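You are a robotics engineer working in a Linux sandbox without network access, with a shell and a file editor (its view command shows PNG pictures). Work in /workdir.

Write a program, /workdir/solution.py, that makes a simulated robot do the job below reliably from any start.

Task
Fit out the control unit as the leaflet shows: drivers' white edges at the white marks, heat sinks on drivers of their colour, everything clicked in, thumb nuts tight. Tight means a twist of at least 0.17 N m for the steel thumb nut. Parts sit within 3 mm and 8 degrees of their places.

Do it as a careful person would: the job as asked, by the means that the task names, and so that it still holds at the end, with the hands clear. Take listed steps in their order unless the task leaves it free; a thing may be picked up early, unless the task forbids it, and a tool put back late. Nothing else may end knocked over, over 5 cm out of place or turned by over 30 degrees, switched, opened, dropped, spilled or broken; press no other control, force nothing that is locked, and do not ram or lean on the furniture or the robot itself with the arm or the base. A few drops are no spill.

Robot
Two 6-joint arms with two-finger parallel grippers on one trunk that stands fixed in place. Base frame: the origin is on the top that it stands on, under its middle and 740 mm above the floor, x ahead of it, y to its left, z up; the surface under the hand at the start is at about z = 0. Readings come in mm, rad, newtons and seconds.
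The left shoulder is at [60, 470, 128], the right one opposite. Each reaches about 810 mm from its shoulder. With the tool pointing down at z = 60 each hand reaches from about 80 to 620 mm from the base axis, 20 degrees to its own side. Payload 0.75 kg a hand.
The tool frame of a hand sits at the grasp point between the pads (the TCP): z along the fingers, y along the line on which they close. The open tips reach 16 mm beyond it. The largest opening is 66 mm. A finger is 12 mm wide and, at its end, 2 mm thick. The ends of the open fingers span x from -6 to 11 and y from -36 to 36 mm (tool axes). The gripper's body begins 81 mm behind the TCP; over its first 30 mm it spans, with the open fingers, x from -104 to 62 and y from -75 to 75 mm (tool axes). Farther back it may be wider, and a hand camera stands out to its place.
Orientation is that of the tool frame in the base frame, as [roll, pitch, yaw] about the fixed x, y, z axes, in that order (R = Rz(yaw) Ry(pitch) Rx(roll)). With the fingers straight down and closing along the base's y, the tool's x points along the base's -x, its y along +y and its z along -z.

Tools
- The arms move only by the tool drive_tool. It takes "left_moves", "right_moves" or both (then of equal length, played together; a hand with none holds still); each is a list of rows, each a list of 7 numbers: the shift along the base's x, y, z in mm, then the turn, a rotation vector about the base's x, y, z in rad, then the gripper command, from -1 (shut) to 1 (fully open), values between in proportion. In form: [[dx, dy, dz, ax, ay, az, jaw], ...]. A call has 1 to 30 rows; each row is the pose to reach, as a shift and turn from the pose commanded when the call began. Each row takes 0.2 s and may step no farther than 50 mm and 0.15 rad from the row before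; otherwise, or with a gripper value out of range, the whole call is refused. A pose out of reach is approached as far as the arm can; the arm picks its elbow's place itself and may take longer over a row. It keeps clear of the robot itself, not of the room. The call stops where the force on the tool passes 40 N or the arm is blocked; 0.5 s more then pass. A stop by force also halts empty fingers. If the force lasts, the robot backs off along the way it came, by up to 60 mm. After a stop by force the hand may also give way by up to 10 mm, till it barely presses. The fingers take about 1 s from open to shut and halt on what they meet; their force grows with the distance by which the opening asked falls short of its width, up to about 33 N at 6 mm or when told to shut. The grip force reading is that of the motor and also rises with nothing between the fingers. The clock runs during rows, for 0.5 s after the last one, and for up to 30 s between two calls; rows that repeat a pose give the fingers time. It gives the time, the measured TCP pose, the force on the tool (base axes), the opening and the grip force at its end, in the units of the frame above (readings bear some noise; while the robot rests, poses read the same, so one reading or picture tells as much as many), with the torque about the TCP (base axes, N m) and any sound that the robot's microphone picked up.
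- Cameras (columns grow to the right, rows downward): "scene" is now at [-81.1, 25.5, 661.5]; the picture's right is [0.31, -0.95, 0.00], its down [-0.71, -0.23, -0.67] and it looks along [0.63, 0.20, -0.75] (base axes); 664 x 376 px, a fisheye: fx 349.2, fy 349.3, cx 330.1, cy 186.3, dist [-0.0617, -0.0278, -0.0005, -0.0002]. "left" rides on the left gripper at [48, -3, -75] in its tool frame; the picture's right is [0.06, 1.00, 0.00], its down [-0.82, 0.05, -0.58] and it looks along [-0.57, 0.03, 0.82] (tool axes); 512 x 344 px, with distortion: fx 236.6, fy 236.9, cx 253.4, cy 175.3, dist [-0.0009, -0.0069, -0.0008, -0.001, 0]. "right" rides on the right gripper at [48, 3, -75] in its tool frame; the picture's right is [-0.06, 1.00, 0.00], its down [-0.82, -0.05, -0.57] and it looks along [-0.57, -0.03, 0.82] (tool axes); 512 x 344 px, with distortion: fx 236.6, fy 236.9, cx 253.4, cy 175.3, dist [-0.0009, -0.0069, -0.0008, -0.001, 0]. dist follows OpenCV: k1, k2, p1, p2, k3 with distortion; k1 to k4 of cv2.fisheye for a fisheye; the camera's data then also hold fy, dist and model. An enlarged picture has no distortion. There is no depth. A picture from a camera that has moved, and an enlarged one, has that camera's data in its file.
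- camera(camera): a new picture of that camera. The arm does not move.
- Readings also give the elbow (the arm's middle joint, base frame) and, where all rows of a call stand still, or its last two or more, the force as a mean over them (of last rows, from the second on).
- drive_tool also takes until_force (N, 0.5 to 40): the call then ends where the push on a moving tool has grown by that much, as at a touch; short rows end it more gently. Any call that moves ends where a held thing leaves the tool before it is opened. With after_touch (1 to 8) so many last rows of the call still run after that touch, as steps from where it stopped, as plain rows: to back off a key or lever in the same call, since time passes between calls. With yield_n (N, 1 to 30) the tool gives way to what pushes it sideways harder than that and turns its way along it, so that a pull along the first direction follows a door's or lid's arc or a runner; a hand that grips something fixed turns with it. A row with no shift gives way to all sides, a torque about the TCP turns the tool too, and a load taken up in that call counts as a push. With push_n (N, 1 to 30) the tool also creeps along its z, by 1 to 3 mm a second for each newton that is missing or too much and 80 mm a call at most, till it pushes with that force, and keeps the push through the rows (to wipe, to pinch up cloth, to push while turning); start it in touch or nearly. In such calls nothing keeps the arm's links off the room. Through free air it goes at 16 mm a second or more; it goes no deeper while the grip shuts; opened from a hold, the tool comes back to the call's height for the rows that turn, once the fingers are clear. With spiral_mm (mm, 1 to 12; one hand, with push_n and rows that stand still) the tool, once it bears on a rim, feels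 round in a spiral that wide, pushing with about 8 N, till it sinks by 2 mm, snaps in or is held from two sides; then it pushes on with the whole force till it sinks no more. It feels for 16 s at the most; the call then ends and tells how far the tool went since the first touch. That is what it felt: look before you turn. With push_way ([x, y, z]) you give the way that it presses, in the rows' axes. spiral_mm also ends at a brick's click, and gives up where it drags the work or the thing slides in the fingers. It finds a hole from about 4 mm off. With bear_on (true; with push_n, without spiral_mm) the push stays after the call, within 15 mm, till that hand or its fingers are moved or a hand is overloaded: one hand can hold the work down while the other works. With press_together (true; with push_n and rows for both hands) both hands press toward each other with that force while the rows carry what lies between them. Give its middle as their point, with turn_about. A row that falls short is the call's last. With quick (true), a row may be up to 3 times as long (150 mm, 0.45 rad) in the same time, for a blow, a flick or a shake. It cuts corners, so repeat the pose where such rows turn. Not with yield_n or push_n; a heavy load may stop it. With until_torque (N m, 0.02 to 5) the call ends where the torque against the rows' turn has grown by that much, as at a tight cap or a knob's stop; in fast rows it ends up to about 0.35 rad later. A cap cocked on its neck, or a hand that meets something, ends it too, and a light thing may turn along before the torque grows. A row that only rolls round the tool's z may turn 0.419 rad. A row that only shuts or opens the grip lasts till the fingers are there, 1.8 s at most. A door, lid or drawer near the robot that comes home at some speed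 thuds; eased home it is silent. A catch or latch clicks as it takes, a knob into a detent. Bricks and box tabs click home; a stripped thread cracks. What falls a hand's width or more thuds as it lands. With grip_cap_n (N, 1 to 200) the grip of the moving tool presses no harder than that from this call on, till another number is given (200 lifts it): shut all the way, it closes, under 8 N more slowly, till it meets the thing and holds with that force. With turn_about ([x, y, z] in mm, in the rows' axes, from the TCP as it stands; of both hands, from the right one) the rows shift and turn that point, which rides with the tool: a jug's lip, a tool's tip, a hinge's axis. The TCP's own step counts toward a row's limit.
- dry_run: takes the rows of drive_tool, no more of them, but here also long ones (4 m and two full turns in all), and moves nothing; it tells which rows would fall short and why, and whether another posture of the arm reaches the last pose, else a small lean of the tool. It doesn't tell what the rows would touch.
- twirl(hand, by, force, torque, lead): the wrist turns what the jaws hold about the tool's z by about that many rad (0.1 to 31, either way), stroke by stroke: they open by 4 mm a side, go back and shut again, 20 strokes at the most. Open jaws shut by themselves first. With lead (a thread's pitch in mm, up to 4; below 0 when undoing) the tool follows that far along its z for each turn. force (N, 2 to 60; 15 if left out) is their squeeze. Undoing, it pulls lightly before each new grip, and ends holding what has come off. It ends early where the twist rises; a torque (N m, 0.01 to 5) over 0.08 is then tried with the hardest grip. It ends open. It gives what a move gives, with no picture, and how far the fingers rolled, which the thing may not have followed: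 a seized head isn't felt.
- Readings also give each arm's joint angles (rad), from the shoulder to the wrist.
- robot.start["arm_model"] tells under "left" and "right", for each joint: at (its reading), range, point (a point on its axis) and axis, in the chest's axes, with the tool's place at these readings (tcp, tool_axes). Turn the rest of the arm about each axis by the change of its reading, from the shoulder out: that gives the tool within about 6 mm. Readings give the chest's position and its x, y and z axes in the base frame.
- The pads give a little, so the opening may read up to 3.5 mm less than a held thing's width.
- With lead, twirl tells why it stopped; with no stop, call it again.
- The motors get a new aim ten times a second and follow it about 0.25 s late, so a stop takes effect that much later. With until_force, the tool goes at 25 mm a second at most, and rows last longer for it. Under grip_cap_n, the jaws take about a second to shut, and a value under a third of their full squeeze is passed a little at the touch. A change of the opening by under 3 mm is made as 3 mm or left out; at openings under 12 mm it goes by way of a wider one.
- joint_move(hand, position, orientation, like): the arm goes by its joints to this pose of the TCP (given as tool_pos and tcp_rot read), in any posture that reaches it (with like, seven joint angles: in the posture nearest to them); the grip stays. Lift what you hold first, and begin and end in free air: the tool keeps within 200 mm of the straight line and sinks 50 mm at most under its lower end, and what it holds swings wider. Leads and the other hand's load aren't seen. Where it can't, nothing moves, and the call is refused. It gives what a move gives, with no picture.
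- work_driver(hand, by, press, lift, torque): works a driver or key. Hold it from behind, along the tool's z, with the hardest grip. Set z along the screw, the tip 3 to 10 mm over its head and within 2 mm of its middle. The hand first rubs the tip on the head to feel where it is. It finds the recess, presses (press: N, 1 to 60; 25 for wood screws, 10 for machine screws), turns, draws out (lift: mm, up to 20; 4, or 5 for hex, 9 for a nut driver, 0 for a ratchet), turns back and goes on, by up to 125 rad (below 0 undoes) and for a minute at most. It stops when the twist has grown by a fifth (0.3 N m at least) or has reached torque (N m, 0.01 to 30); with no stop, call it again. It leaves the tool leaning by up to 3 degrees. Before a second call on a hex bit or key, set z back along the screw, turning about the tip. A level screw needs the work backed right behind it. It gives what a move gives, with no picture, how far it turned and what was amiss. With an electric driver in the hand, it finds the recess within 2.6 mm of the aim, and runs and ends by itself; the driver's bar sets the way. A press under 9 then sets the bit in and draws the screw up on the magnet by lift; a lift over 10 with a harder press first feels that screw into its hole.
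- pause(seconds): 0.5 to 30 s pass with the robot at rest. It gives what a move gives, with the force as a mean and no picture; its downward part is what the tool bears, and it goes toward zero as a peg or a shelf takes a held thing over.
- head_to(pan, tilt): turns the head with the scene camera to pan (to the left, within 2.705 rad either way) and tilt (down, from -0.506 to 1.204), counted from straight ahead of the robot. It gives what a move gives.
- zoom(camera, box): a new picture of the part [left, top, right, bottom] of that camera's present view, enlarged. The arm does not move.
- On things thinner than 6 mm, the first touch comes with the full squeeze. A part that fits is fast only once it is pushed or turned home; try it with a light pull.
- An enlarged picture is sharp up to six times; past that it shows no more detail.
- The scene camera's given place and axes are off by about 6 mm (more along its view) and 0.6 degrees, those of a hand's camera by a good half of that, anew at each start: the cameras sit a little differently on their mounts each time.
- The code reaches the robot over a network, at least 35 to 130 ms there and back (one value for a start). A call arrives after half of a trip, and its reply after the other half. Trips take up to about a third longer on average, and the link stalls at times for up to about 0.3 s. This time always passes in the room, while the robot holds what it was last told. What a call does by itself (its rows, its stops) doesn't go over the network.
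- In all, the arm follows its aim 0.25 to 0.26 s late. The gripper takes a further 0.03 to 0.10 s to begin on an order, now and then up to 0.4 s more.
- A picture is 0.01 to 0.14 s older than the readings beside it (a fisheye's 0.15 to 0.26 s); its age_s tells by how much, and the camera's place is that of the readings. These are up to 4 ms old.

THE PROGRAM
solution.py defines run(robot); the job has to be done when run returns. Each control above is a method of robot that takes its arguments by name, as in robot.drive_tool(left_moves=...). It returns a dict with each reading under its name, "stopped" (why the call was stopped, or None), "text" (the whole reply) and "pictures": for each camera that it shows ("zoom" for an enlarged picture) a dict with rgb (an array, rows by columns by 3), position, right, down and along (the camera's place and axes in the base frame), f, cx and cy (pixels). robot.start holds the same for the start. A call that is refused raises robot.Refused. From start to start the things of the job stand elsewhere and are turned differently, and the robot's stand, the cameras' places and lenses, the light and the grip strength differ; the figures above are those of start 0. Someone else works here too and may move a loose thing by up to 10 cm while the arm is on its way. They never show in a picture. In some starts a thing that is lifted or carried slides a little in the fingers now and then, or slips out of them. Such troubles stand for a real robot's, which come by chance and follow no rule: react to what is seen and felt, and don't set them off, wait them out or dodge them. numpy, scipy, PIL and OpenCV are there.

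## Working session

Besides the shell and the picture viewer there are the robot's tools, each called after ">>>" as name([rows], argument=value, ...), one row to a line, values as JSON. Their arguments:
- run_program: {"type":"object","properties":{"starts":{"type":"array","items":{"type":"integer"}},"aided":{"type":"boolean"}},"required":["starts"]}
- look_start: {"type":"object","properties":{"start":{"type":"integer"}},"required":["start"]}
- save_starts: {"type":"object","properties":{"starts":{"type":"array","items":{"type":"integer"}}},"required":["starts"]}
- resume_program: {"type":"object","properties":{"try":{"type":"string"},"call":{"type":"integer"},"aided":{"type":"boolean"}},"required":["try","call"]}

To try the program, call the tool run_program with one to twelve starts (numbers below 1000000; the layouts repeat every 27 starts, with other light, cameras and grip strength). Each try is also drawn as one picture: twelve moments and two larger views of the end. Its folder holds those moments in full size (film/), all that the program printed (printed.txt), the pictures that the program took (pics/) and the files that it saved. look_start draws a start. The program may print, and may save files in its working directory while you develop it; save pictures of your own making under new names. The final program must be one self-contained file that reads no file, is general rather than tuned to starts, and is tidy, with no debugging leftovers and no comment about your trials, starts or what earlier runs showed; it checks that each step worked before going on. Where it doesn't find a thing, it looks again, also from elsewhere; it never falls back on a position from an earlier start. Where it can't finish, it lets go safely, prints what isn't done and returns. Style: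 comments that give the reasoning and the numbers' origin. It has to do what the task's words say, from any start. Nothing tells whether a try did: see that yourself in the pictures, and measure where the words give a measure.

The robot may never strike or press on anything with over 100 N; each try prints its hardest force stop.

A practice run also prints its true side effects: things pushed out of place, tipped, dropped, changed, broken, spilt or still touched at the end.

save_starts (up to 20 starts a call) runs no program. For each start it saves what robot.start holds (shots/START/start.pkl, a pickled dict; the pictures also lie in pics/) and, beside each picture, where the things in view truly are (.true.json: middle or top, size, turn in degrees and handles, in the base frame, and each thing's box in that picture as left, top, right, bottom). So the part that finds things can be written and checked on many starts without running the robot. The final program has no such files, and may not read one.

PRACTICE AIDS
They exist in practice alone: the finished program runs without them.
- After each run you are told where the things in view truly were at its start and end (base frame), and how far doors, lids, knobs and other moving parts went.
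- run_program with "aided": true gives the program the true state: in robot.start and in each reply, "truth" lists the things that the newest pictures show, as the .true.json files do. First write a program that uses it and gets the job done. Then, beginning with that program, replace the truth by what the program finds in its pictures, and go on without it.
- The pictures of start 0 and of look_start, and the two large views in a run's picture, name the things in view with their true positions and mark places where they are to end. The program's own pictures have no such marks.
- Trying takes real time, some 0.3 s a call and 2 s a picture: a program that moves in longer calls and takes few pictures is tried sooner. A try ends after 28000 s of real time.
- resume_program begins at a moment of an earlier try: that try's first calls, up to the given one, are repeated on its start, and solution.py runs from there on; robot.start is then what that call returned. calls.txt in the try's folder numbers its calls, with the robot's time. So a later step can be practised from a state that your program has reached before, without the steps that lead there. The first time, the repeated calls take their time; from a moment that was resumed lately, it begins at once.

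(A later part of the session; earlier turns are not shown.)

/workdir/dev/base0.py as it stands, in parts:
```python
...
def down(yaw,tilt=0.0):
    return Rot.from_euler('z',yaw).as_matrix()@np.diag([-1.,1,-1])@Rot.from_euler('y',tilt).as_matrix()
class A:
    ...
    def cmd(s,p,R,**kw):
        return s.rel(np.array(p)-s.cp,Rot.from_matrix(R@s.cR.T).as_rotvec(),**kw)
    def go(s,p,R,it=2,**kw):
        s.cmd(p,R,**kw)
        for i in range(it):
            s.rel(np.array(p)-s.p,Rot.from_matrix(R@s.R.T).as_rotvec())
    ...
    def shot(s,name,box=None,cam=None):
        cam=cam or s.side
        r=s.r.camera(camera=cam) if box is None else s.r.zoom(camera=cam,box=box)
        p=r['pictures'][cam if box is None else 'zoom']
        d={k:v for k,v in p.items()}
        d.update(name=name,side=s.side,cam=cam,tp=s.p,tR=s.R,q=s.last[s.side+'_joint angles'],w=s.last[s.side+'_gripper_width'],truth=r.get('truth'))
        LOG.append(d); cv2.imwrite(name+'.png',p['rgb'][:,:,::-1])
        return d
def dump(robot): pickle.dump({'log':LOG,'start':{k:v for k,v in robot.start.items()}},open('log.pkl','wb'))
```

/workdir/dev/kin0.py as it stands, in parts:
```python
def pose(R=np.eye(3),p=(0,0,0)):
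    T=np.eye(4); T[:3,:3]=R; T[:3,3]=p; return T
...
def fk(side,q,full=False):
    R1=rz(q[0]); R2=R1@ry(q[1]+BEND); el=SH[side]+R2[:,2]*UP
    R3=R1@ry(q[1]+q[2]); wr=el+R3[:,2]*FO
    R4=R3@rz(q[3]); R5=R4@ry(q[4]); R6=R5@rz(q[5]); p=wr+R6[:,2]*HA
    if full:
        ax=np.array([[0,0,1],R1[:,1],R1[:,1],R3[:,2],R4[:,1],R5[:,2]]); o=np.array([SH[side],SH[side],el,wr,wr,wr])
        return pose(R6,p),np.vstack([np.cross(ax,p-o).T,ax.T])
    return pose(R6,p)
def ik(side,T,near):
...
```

>>> run_program(starts=[0])

```text
start 0: the program ran to its end; ended at 213 s after 179 calls; force stops 0; side effects: none; picture: runs/004_start0/film.png
truly, at the start (base frame, mm): control unit middle [387.0, 133.0, 47.0], turned -180.0 degrees; fan bridge middle [524.0, 370.0, 7.0], turned 135.0 degrees; red motor driver middle [123.0, 327.0, 7.0], turned -14.0 degrees; green motor driver middle [332.0, 444.0, 7.0], turned -4.0 degrees; blue motor driver middle [253.0, 218.0, 7.0], turned -4.0 degrees; purple motor driver middle [197.0, 268.0, 12.0], turned -91.0 degrees; green heat sink middle [329.0, 250.0, 7.0], turned -21.0 degrees; blue heat sink middle [406.0, 548.0, 7.0], turned 127.0 degrees; purple heat sink middle [400.0, 316.0, 7.0], turned 18.0 degrees; red blade fuse middle [366.0, 3.0, 3.0], turned 27.0 degrees; blue blade fuse middle [228.0, 109.0, 3.0], turned -115.0 degrees; yellow blade fuse middle [193.0, -185.0, 3.0], turned 131.0 degrees; relay middle [432.0, -81.0, 7.0], turned 127.0 degrees; green terminal block middle [301.0, 10.0, 6.0], turned -36.0 degrees; orange terminal block middle [204.0, 37.0, 6.0], turned -145.0 degrees; steel thumb nut middle [484.0, -8.0, 7.0], turned 156.0 degrees
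truly, at the end (base frame, mm): control unit middle [387.0, 133.0, 47.0], turned -180.0 degrees; fan bridge middle [524.0, 370.0, 7.0], turned 135.0 degrees; red motor driver middle [123.0, 327.0, 7.0], turned -14.0 degrees; green motor driver middle [332.0, 444.0, 7.0], turned -4.0 degrees; blue motor driver middle [253.0, 218.0, 7.0], turned -4.0 degrees; purple motor driver middle [197.0, 268.0, 12.0], turned -91.0 degrees; green heat sink middle [329.0, 250.0, 7.0], turned -21.0 degrees; blue heat sink middle [406.0, 548.0, 7.0], turned 127.0 degrees; purple heat sink middle [400.0, 316.0, 7.0], turned 18.0 degrees; red blade fuse middle [366.0, 3.0, 3.0], turned 27.0 degrees; blue blade fuse middle [228.0, 109.0, 3.0], turned -115.0 degrees; yellow blade fuse middle [193.0, -185.0, 3.0], turned 131.0 degrees; relay middle [432.0, -81.0, 7.0], turned 127.0 degrees; green terminal block middle [301.0, 10.0, 6.0], turned -36.0 degrees; orange terminal block middle [204.0, 37.0, 6.0], turned -145.0 degrees; steel thumb nut middle [484.0, -8.0, 7.0], turned 156.0 degrees
```

```bash
cd /workdir; python3 -c "import matplotlib; print(matplotlib.__version__)"; python3 -c "import numba" ; which gcc; pip list 2>/dev/null | head -30
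```

```text
Traceback (most recent call last):
  File "<string>", line 1, in <module>
    import matplotlib; print(matplotlib.__version__)
    ^^^^^^^^^^^^^^^^^
ModuleNotFoundError: No module named 'matplotlib'
Traceback (most recent call last):
  File "<string>", line 1, in <module>
    import numba
ModuleNotFoundError: No module named 'numba'
which: no gcc in (/usr/local/sbin:/usr/local/bin:/usr/sbin:/usr/bin:/sbin:/bin)
```

```bash
cd /workdir; cat > dev/plot.py <<'E'
import numpy as np,cv2
COL=[(200,0,0),(0,0,220),(0,150,0),(0,140,200),(160,0,160),(120,120,0)]
def panel(series,title='',w=520,h=200,scatter=False):
    im=np.full((h,w,3),255,np.uint8)
    xs=np.concatenate([s[0] for s in series]); ys=np.concatenate([s[1] for s in series])
    x0,x1,y0,y1=xs.min(),xs.max(),ys.min(),ys.max()
    f=lambda x,y:np.c_[45+(np.array(x)-x0)/(x1-x0+1e-9)*(w-55),h-15-(np.array(y)-y0)/(y1-y0+1e-9)*(h-35)].astype(np.int32)
    if y0<0<y1: cv2.polylines(im,[f([x0,x1],[0,0])],0,(200,200,200))
    for s,c in zip(series,COL):
        P=f(s[0],s[1])
        if not scatter: cv2.polylines(im,[P],0,c,1,cv2.LINE_AA)
        for p in P: cv2.circle(im,tuple(map(int,p)),1,c,-1)
    t=lambda s,p:cv2.putText(im,s,p,0,0.38,(0,0,0),1,cv2.LINE_AA)
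    t(title,(50,12)); t('%.3g'%y1,(2,24)); t('%.3g'%y0,(2,h-15)); t('%.3g'%x0,(45,h-3)); t('%.3g'%x1,(w-45,h-3))
    return im
def grid(ims,n,name):
    ims=list(ims)
    while len(ims)%n: ims.append(np.zeros_like(ims[0]))
    cv2.imwrite(name,np.vstack([np.hstack(ims[i:i+n]) for i in range(0,len(ims),n)]))
E
cat > dev/an1.py <<'E'
exec(open('dev/base0.py').read()); exec(open('dev/kin0.py').read()); from plot import *
rec=pickle.load(open('runs/004_start0/rec.pkl','rb'))
np.set_printoptions(precision=4,suppress=True,linewidth=150)
E=[];TAU=[];D=[]
for r in rec:
    T,J=fk(r['side'],r['q'],True)
    D.append(np.r_[T[:3,3]-r['p'],Rot.from_matrix(T[:3,:3]@r['R'].T).as_rotvec()*57.3])
    qm=ik(r['side'],pose(r['R'],r['p']),r['q']); qc=ik(r['side'],pose(r['cR'],r['cp']),r['q'])
    E.append(qm-qc); J=J.copy(); J[:3]/=1000; TAU.append(J.T@r['F'])
E=np.array(E);TAU=np.array(TAU);D=np.array(D)
print(D.mean(0),D.std(0),np.abs(D).max(0))
ims=[]
for j in range(6):
    ims.append(panel([(np.arange(len(E)),E[:,j]*1000)],f'err j{j} mrad',w=800,h=160))
    ims.append(panel([(E[:,j]*1000,TAU[:,j])],f'tau vs err {np.polyfit(E[:,j],TAU[:,j],1)}',w=800,h=160,scatter=True))
grid(ims,2,'m.png')
E
python3 dev/an1.py
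```

```text
[ 0.189  -0.0855 -0.2657  0.0031  0.0428 -0.0158] [0.2559 0.3717 0.3593 0.0589 0.0526 0.0668] [0.8398 0.9795 1.4174 0.1512 0.1839 0.191 ]
```

View /workdir/m.png

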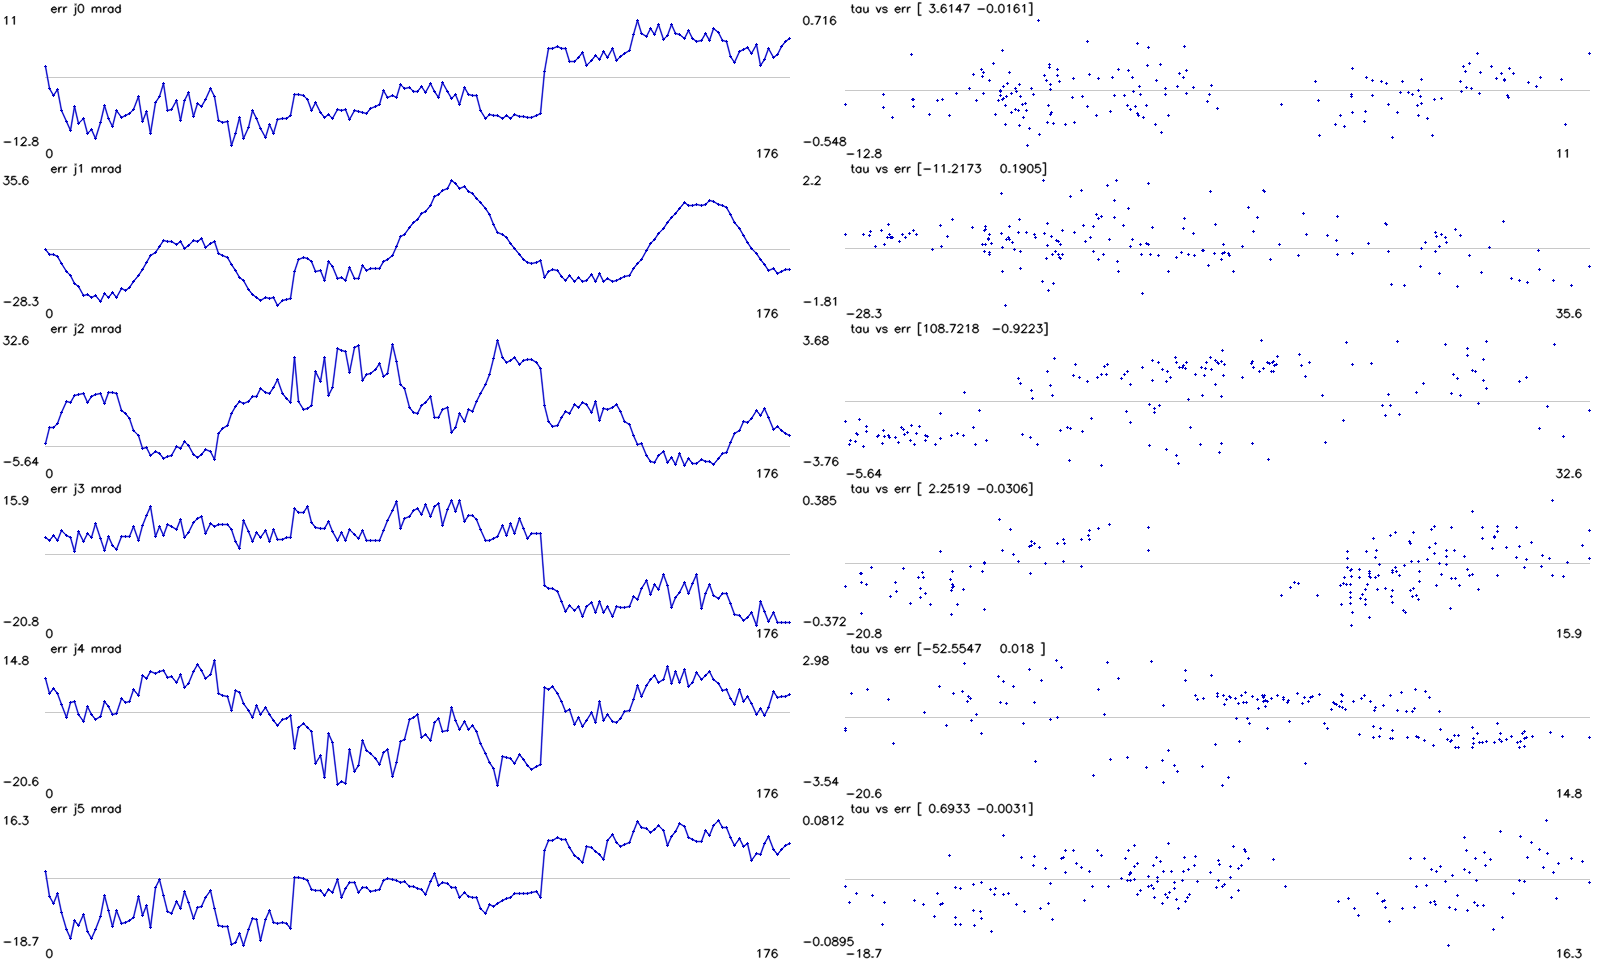

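```bash
cd /workdir && cat >> dev/kin0.py <<'E'
CAM={'left':np.array([48,-3,-75.]),'right':np.array([48,3,-75.])}
def zoom_at(a,name,P,half,cam=None):
    cam=cam or a.side
    if cam=='scene': c=a.r.camera(camera='scene')['pictures']['scene']
    else: c=a.r.camera(camera=cam)['pictures'][cam]
    Rc=np.array([c['right'],c['down'],c['along']]); X=Rc@(np.array(P)-c['position'])
    if cam=='scene':
        u=cv2.fisheye.projectPoints(X.reshape(1,1,3),np.zeros(3),np.zeros(3),np.array([[c['f'],0,c['cx']],[0,c['fy'],c['cy']],[0,0,1]]),np.array(c['dist']))[0].ravel()
    else: u=np.array([c['cx'],c['cy']])+c['f']*X[:2]/X[2]
    h=half*c['f']/X[2]/1.25
    H,W=c['rgb'].shape[:2]
    u=np.clip(u,h,[W-h,H-h])
    return a.shot(name,[float(x) for x in (u[0]-h,u[1]-h,u[0]+h,u[1]+h)],cam)
def look(a,P,yaw,tilt,dist,row=70):
    """pose from which P is seen at that picture row, dist from the camera"""
    R=down(yaw,tilt); ang=np.radians(35)+np.arctan((row-175)/236.6)
    d=np.array([-np.sin(ang),0,np.cos(ang)])
    return np.array(P)-R@(CAM[a.side]+d*dist),R
E
cat dev/base0.py dev/kin0.py > solution.py; cat >> solution.py <<'E'
def run(robot):
    L=A(robot,'left'); Rr=A(robot,'right')
    def view(a,name,P,yaw,tilt,dist,half,row=90,extra=()):
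        p,R=look(a,P,np.radians(yaw),np.radians(tilt),dist,row)
        if ik(a.side,pose(R,p),np.zeros(6)) is None: print('noik',name); return
        a.cmd(a.cp*[1,1,0]+[0,0,max(a.cp[2],130)],a.cR)
        a.cmd(p*[1,1,0]+[0,0,max(p[2],130)],R); a.go(p,R,it=1); a.last=robot.pause(seconds=1)
        zoom_at(a,name,P,half)
        for i,(Q,h) in enumerate(extra): zoom_at(a,f'{name}_{i}',Q,h)
    U=np.array([387,133,35.])
    ex=[(U+[dx,dy,5],42) for dx in(-60,0,60) for dy in (-28,28)]
    view(L,'u0',U,-20,15,240,125,extra=ex)
    view(L,'u1',U,-90,0,230,125,row=110,extra=ex)
    view(L,'u2',U,-50,-15,230,125,row=120,extra=ex)
    view(L,'u3',U,60,0,240,125,row=100,extra=ex)
    for nm,P,h in (('drv',(332,444,7),22),('snk',(286,350,7),16),('brg',(524,370,7),45)):
        for k,(yaw,tilt,row) in enumerate(((0,15,100),(-60,-20,150),(60,-35,175))):
            ex=[] if nm!='brg' else [((524,370,7),120),((524+67,370-67,5),25)]
            view(L,f'{nm}{k}',P,yaw,tilt,150 if nm!='brg' else 190,h,row,extra=ex)
    view(L,'rackl',(210,240,7),-90,10,210,110)
    L.cmd((300,450,250),down(0))
    for nm,P,h in (('fus',(193,-185,3),20),('rel',(432,-81,7),28),('ter',(204,37,6),24),('nut',(389,-226,7),22),('fan',(232,-347,7),38)):
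        for k,(yaw,tilt,row) in enumerate(((45,10,100),(-20,-20,150),(110,-35,175))):
            view(Rr,f'{nm}{k}',P,yaw,tilt,150,h+8,row)
    view(Rr,'rackr',(270,-120,7),90,10,210,120)
    dump(robot)
E
```

```text
(no output)
```

>>> run_program(starts=[0])

```text
start 0: the program ran to its end; ended at 247 s after 271 calls; force stops 1, the hardest at 43 N; side effects: none; picture: runs/005_start0/film.png
truly, at the start (base frame, mm): control unit middle [387.0, 133.0, 47.0], turned -180.0 degrees; fan bridge middle [524.0, 370.0, 7.0], turned 135.0 degrees; red motor driver middle [123.0, 327.0, 7.0], turned -14.0 degrees; green motor driver middle [332.0, 444.0, 7.0], turned -4.0 degrees; blue motor driver middle [253.0, 218.0, 7.0], turned -4.0 degrees; purple motor driver middle [197.0, 268.0, 12.0], turned -91.0 degrees; green heat sink middle [329.0, 250.0, 7.0], turned -21.0 degrees; blue heat sink middle [406.0, 548.0, 7.0], turned 127.0 degrees; purple heat sink middle [400.0, 316.0, 7.0], turned 18.0 degrees; red blade fuse middle [366.0, 3.0, 3.0], turned 27.0 degrees; blue blade fuse middle [228.0, 109.0, 3.0], turned -115.0 degrees; yellow blade fuse middle [193.0, -185.0, 3.0], turned 131.0 degrees; relay middle [432.0, -81.0, 7.0], turned 127.0 degrees; green terminal block middle [301.0, 10.0, 6.0], turned -36.0 degrees; orange terminal block middle [204.0, 37.0, 6.0], turned -145.0 degrees; steel thumb nut middle [484.0, -8.0, 7.0], turned 156.0 degrees
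truly, at the end (base frame, mm): control unit middle [387.0, 133.0, 47.0], turned -180.0 degrees; fan bridge middle [524.0, 370.0, 7.0], turned 135.0 degrees; red motor driver middle [123.0, 327.0, 7.0], turned -14.0 degrees; green motor driver middle [332.0, 444.0, 7.0], turned -4.0 degrees; blue motor driver middle [253.0, 218.0, 7.0], turned -4.0 degrees; purple motor driver middle [195.0, 270.0, 12.0], turned -91.0 degrees; green heat sink middle [329.0, 250.0, 7.0], turned -21.0 degrees; red blade fuse middle [366.0, 3.0, 3.0], turned 27.0 degrees; blue blade fuse middle [228.0, 109.0, 3.0], turned -115.0 degrees; yellow blade fuse middle [193.0, -185.0, 3.0], turned 131.0 degrees; relay middle [432.0, -81.0, 7.0], turned 127.0 degrees; green terminal block middle [301.0, 10.0, 6.0], turned -36.0 degrees; orange terminal block middle [204.0, 37.0, 6.0], turned -145.0 degrees; square fan middle [254.0, -354.0, 8.0], turned -35.0 degrees; fuse rack middle [272.0, -167.0, 7.0], turned -90.0 degrees; driver rack middle [195.0, 246.0, 6.0], turned -91.0 degrees
```

```bash
cd /workdir; cat > dev/mont.py <<'E'
import sys,cv2,numpy as np
out=sys.argv[1]; n=int(sys.argv[2]); sz=int(sys.argv[3]); ims=[]
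for f in sys.argv[4:]:
    im=cv2.imread(f)
    if im is None: continue
    s=sz/max(im.shape[:2]); im=cv2.resize(im,None,fx=s,fy=s,interpolation=cv2.INTER_AREA if s<1 else cv2.INTER_CUBIC)
    cv2.putText(im,f.split('/')[-1][:-4],(3,12),0,0.45,(0,255,255),1); ims.append(im)
H=max(i.shape[0] for i in ims); W=max(i.shape[1] for i in ims)
ims=[cv2.copyMakeBorder(i,0,H-i.shape[0],0,W-i.shape[1],0) for i in ims]
while len(ims)%n: ims.append(ims[0]*0)
cv2.imwrite(out,np.vstack([np.hstack(ims[i:i+n]) for i in range(0,len(ims),n)]))
E
d=$(ls -d runs/* | tail -1); echo $d; python3 dev/mont.py m.png 4 400 $d/{drv,snk,fus,rel,ter,nut,fan,brg}{0,1,2}.png
```

```text
runs/005_start0
```

View /workdir/m.png

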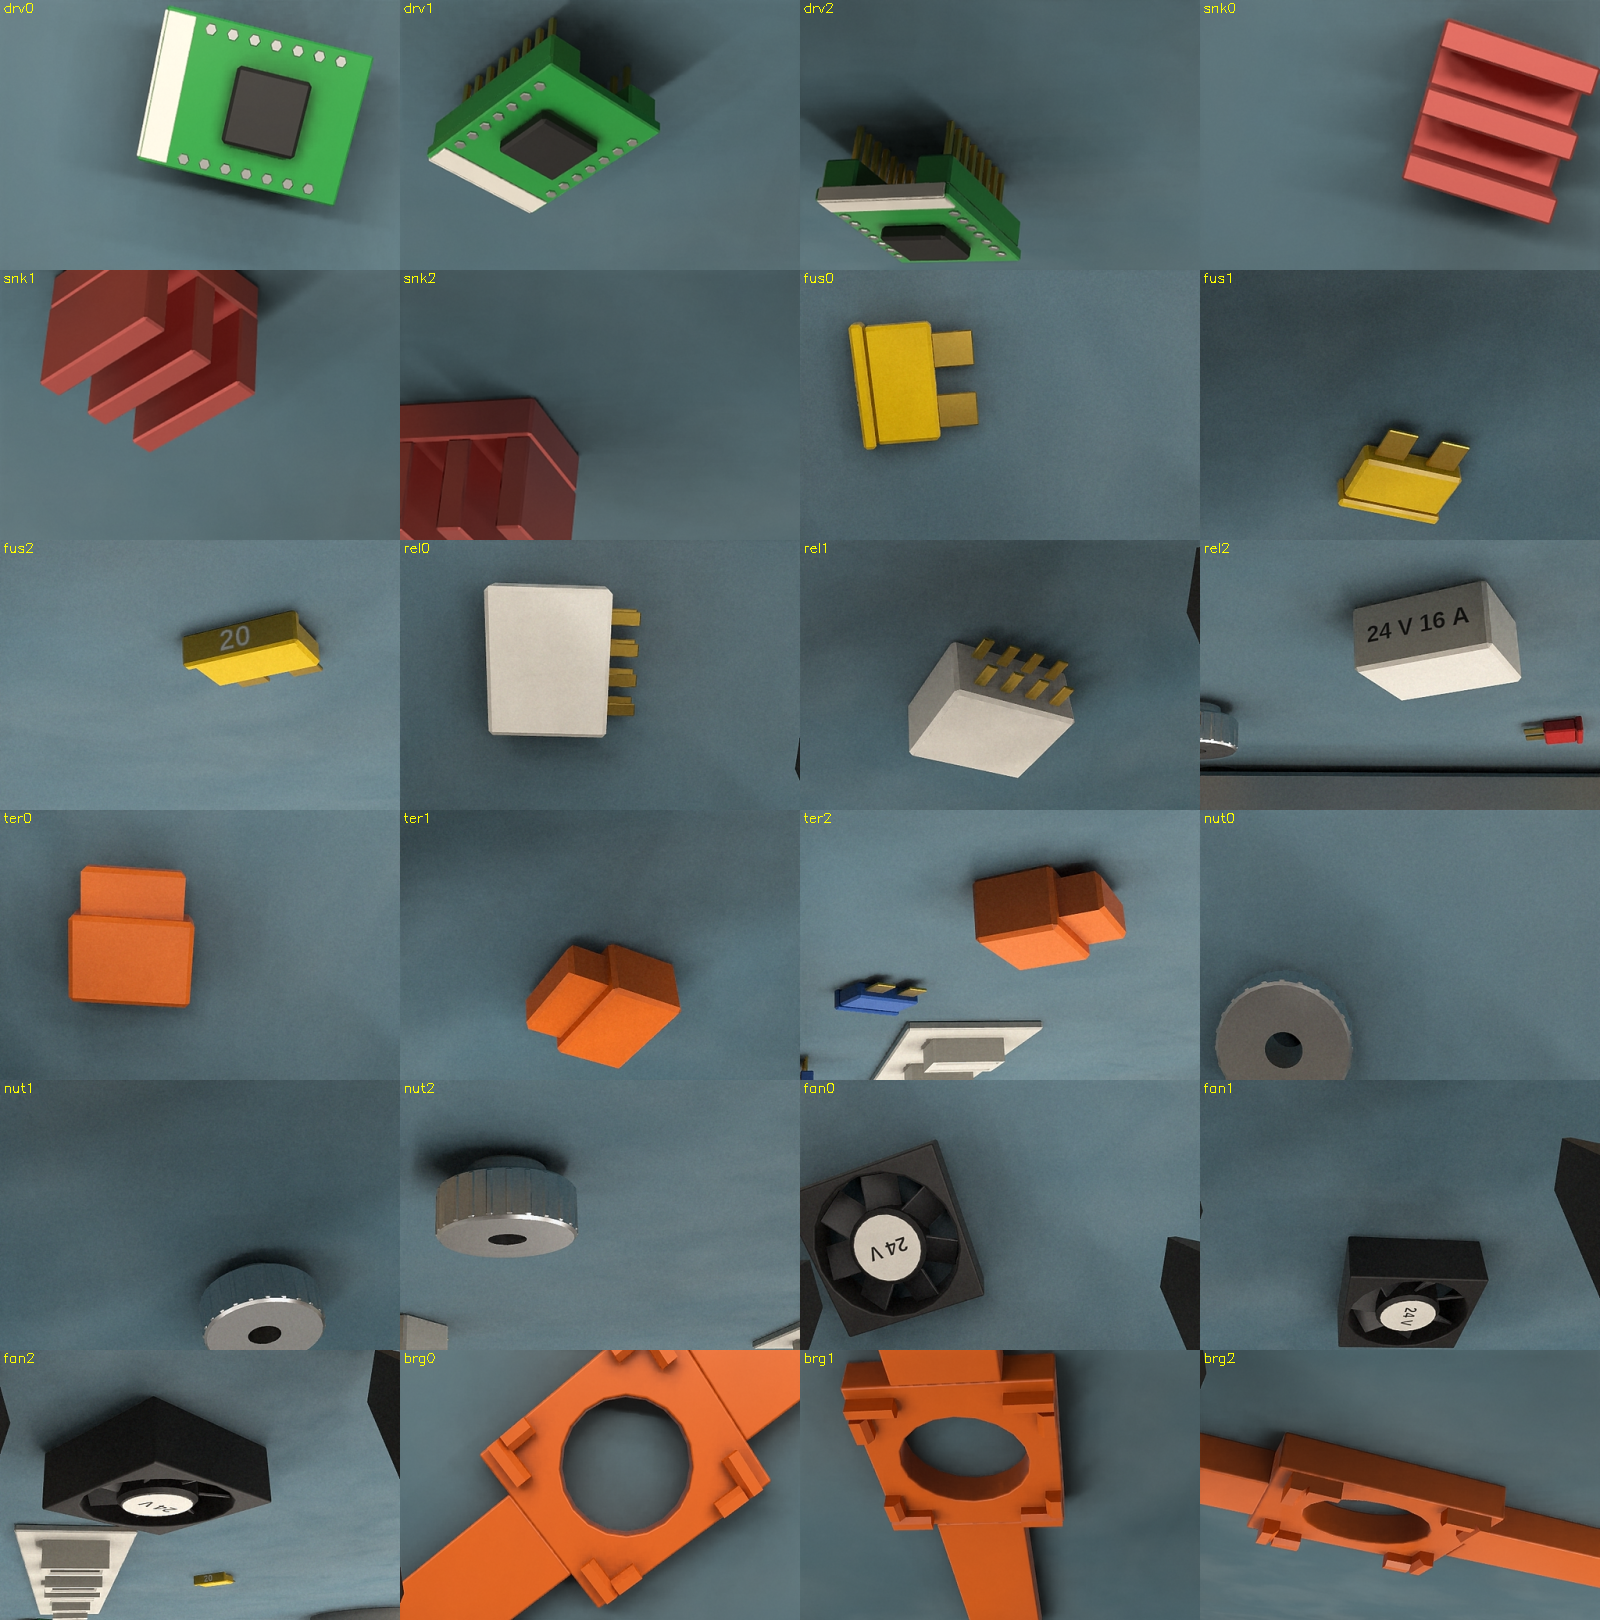

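```bash
cd /workdir; d=runs/005_start0; python3 dev/mont.py m.png 3 512 $d/u0.png $d/u1.png $d/u2.png $d/u1_{0,1,2,3,4,5}.png $d/u2_{0,3,4}.png $d/rackl.png $d/rackr.png $d/brg0_1.png
```

```text
(no output)
```

View /workdir/m.png

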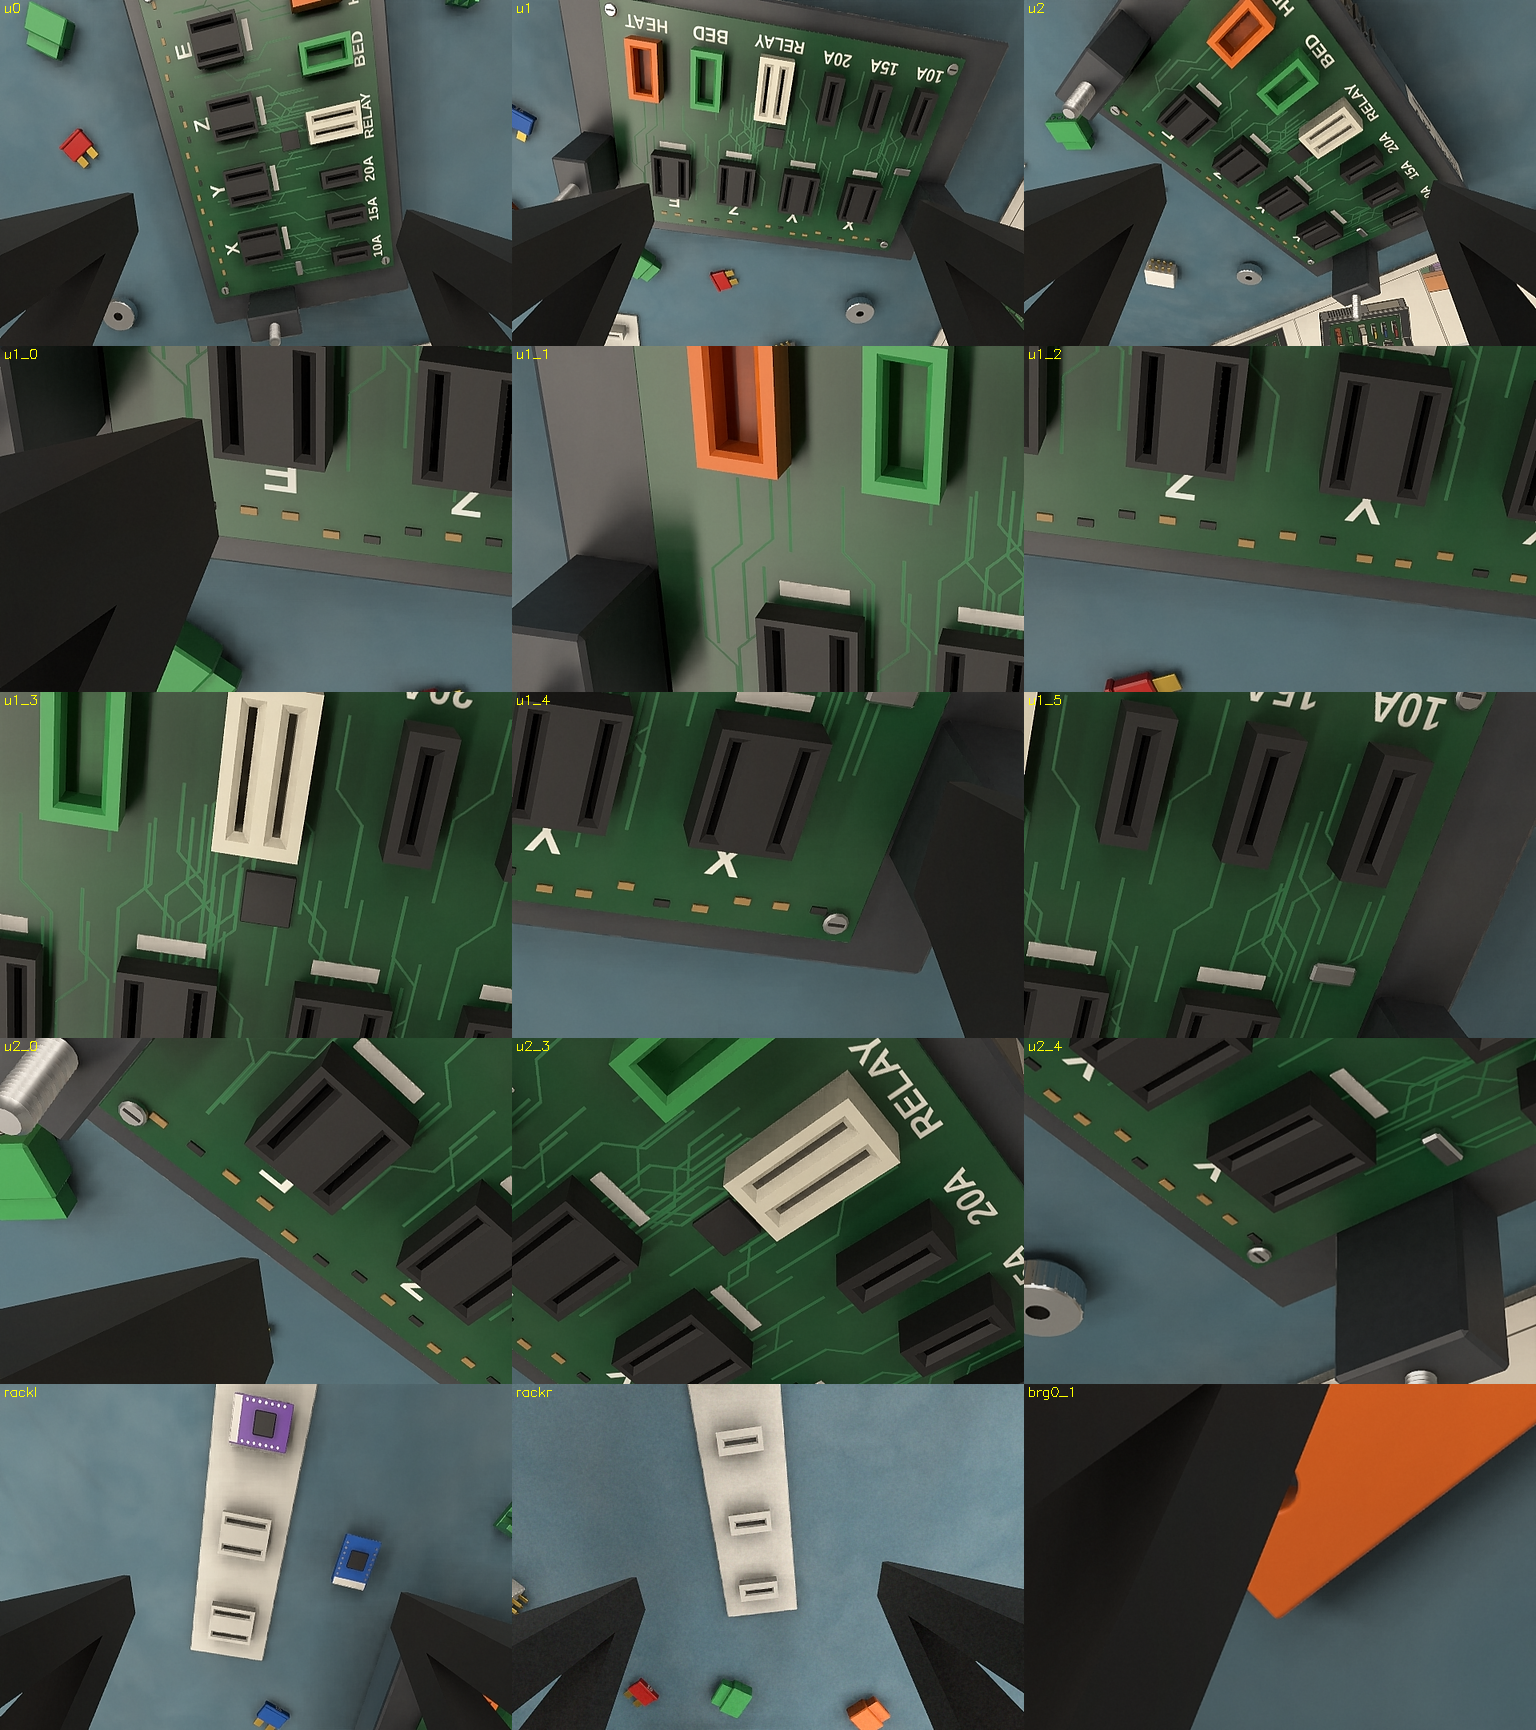

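```bash
cd /workdir; cat > dev/ortho.py <<'E'
import json,cv2,numpy as np
c=json.load(open('runs/002_start0/pics/007_zoom.json')); 
import glob
for f in sorted(glob.glob('runs/002_start0/pics/*zoom.json')):
    j=json.load(open(f))
    if abs(j['f']-2035.9)<1: c=j; im=cv2.imread(f[:-4]+'png')
R=np.array([c['right'],c['down'],c['along']])
outs=[]
for z in (32,41):
    s=4; xs=np.arange(-120,120,1/s); ys=np.arange(80,-80,-1/s); X,Y=np.meshgrid(xs,ys)
    P=np.stack([387-X,133-Y,X*0+z],-1)-c['position']; Q=P@R.T
    o=cv2.remap(im,(Q[...,0]/Q[...,2]*c['f']+c['cx']).astype('f4'),(Q[...,1]/Q[...,2]*c['f']+c['cy']).astype('f4'),cv2.INTER_CUBIC)
    o=np.clip(o*1.5,0,255).astype('u1')
    for x in range(-120,120,10):
        cv2.line(o,((x+120)*s,0),((x+120)*s,640),(255,255,0),1) if x%50==0 else None
        cv2.line(o,((x+120)*s,0),((x+120)*s,8),(255,255,0),1); cv2.putText(o,str(x),((x+120)*s-10,20),0,0.35,(0,255,255))
    for y in range(-70,80,10):
        cv2.line(o,(0,(80-y)*s),(960 if y%50==0 else 8,(80-y)*s),(255,255,0),1); cv2.putText(o,str(y),(10,(80-y)*s+4),0,0.35,(0,255,255))
    outs.append(o)
cv2.imwrite('m.png',np.vstack(outs))
E
python3 dev/ortho.py
```

```text
(no output)
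```

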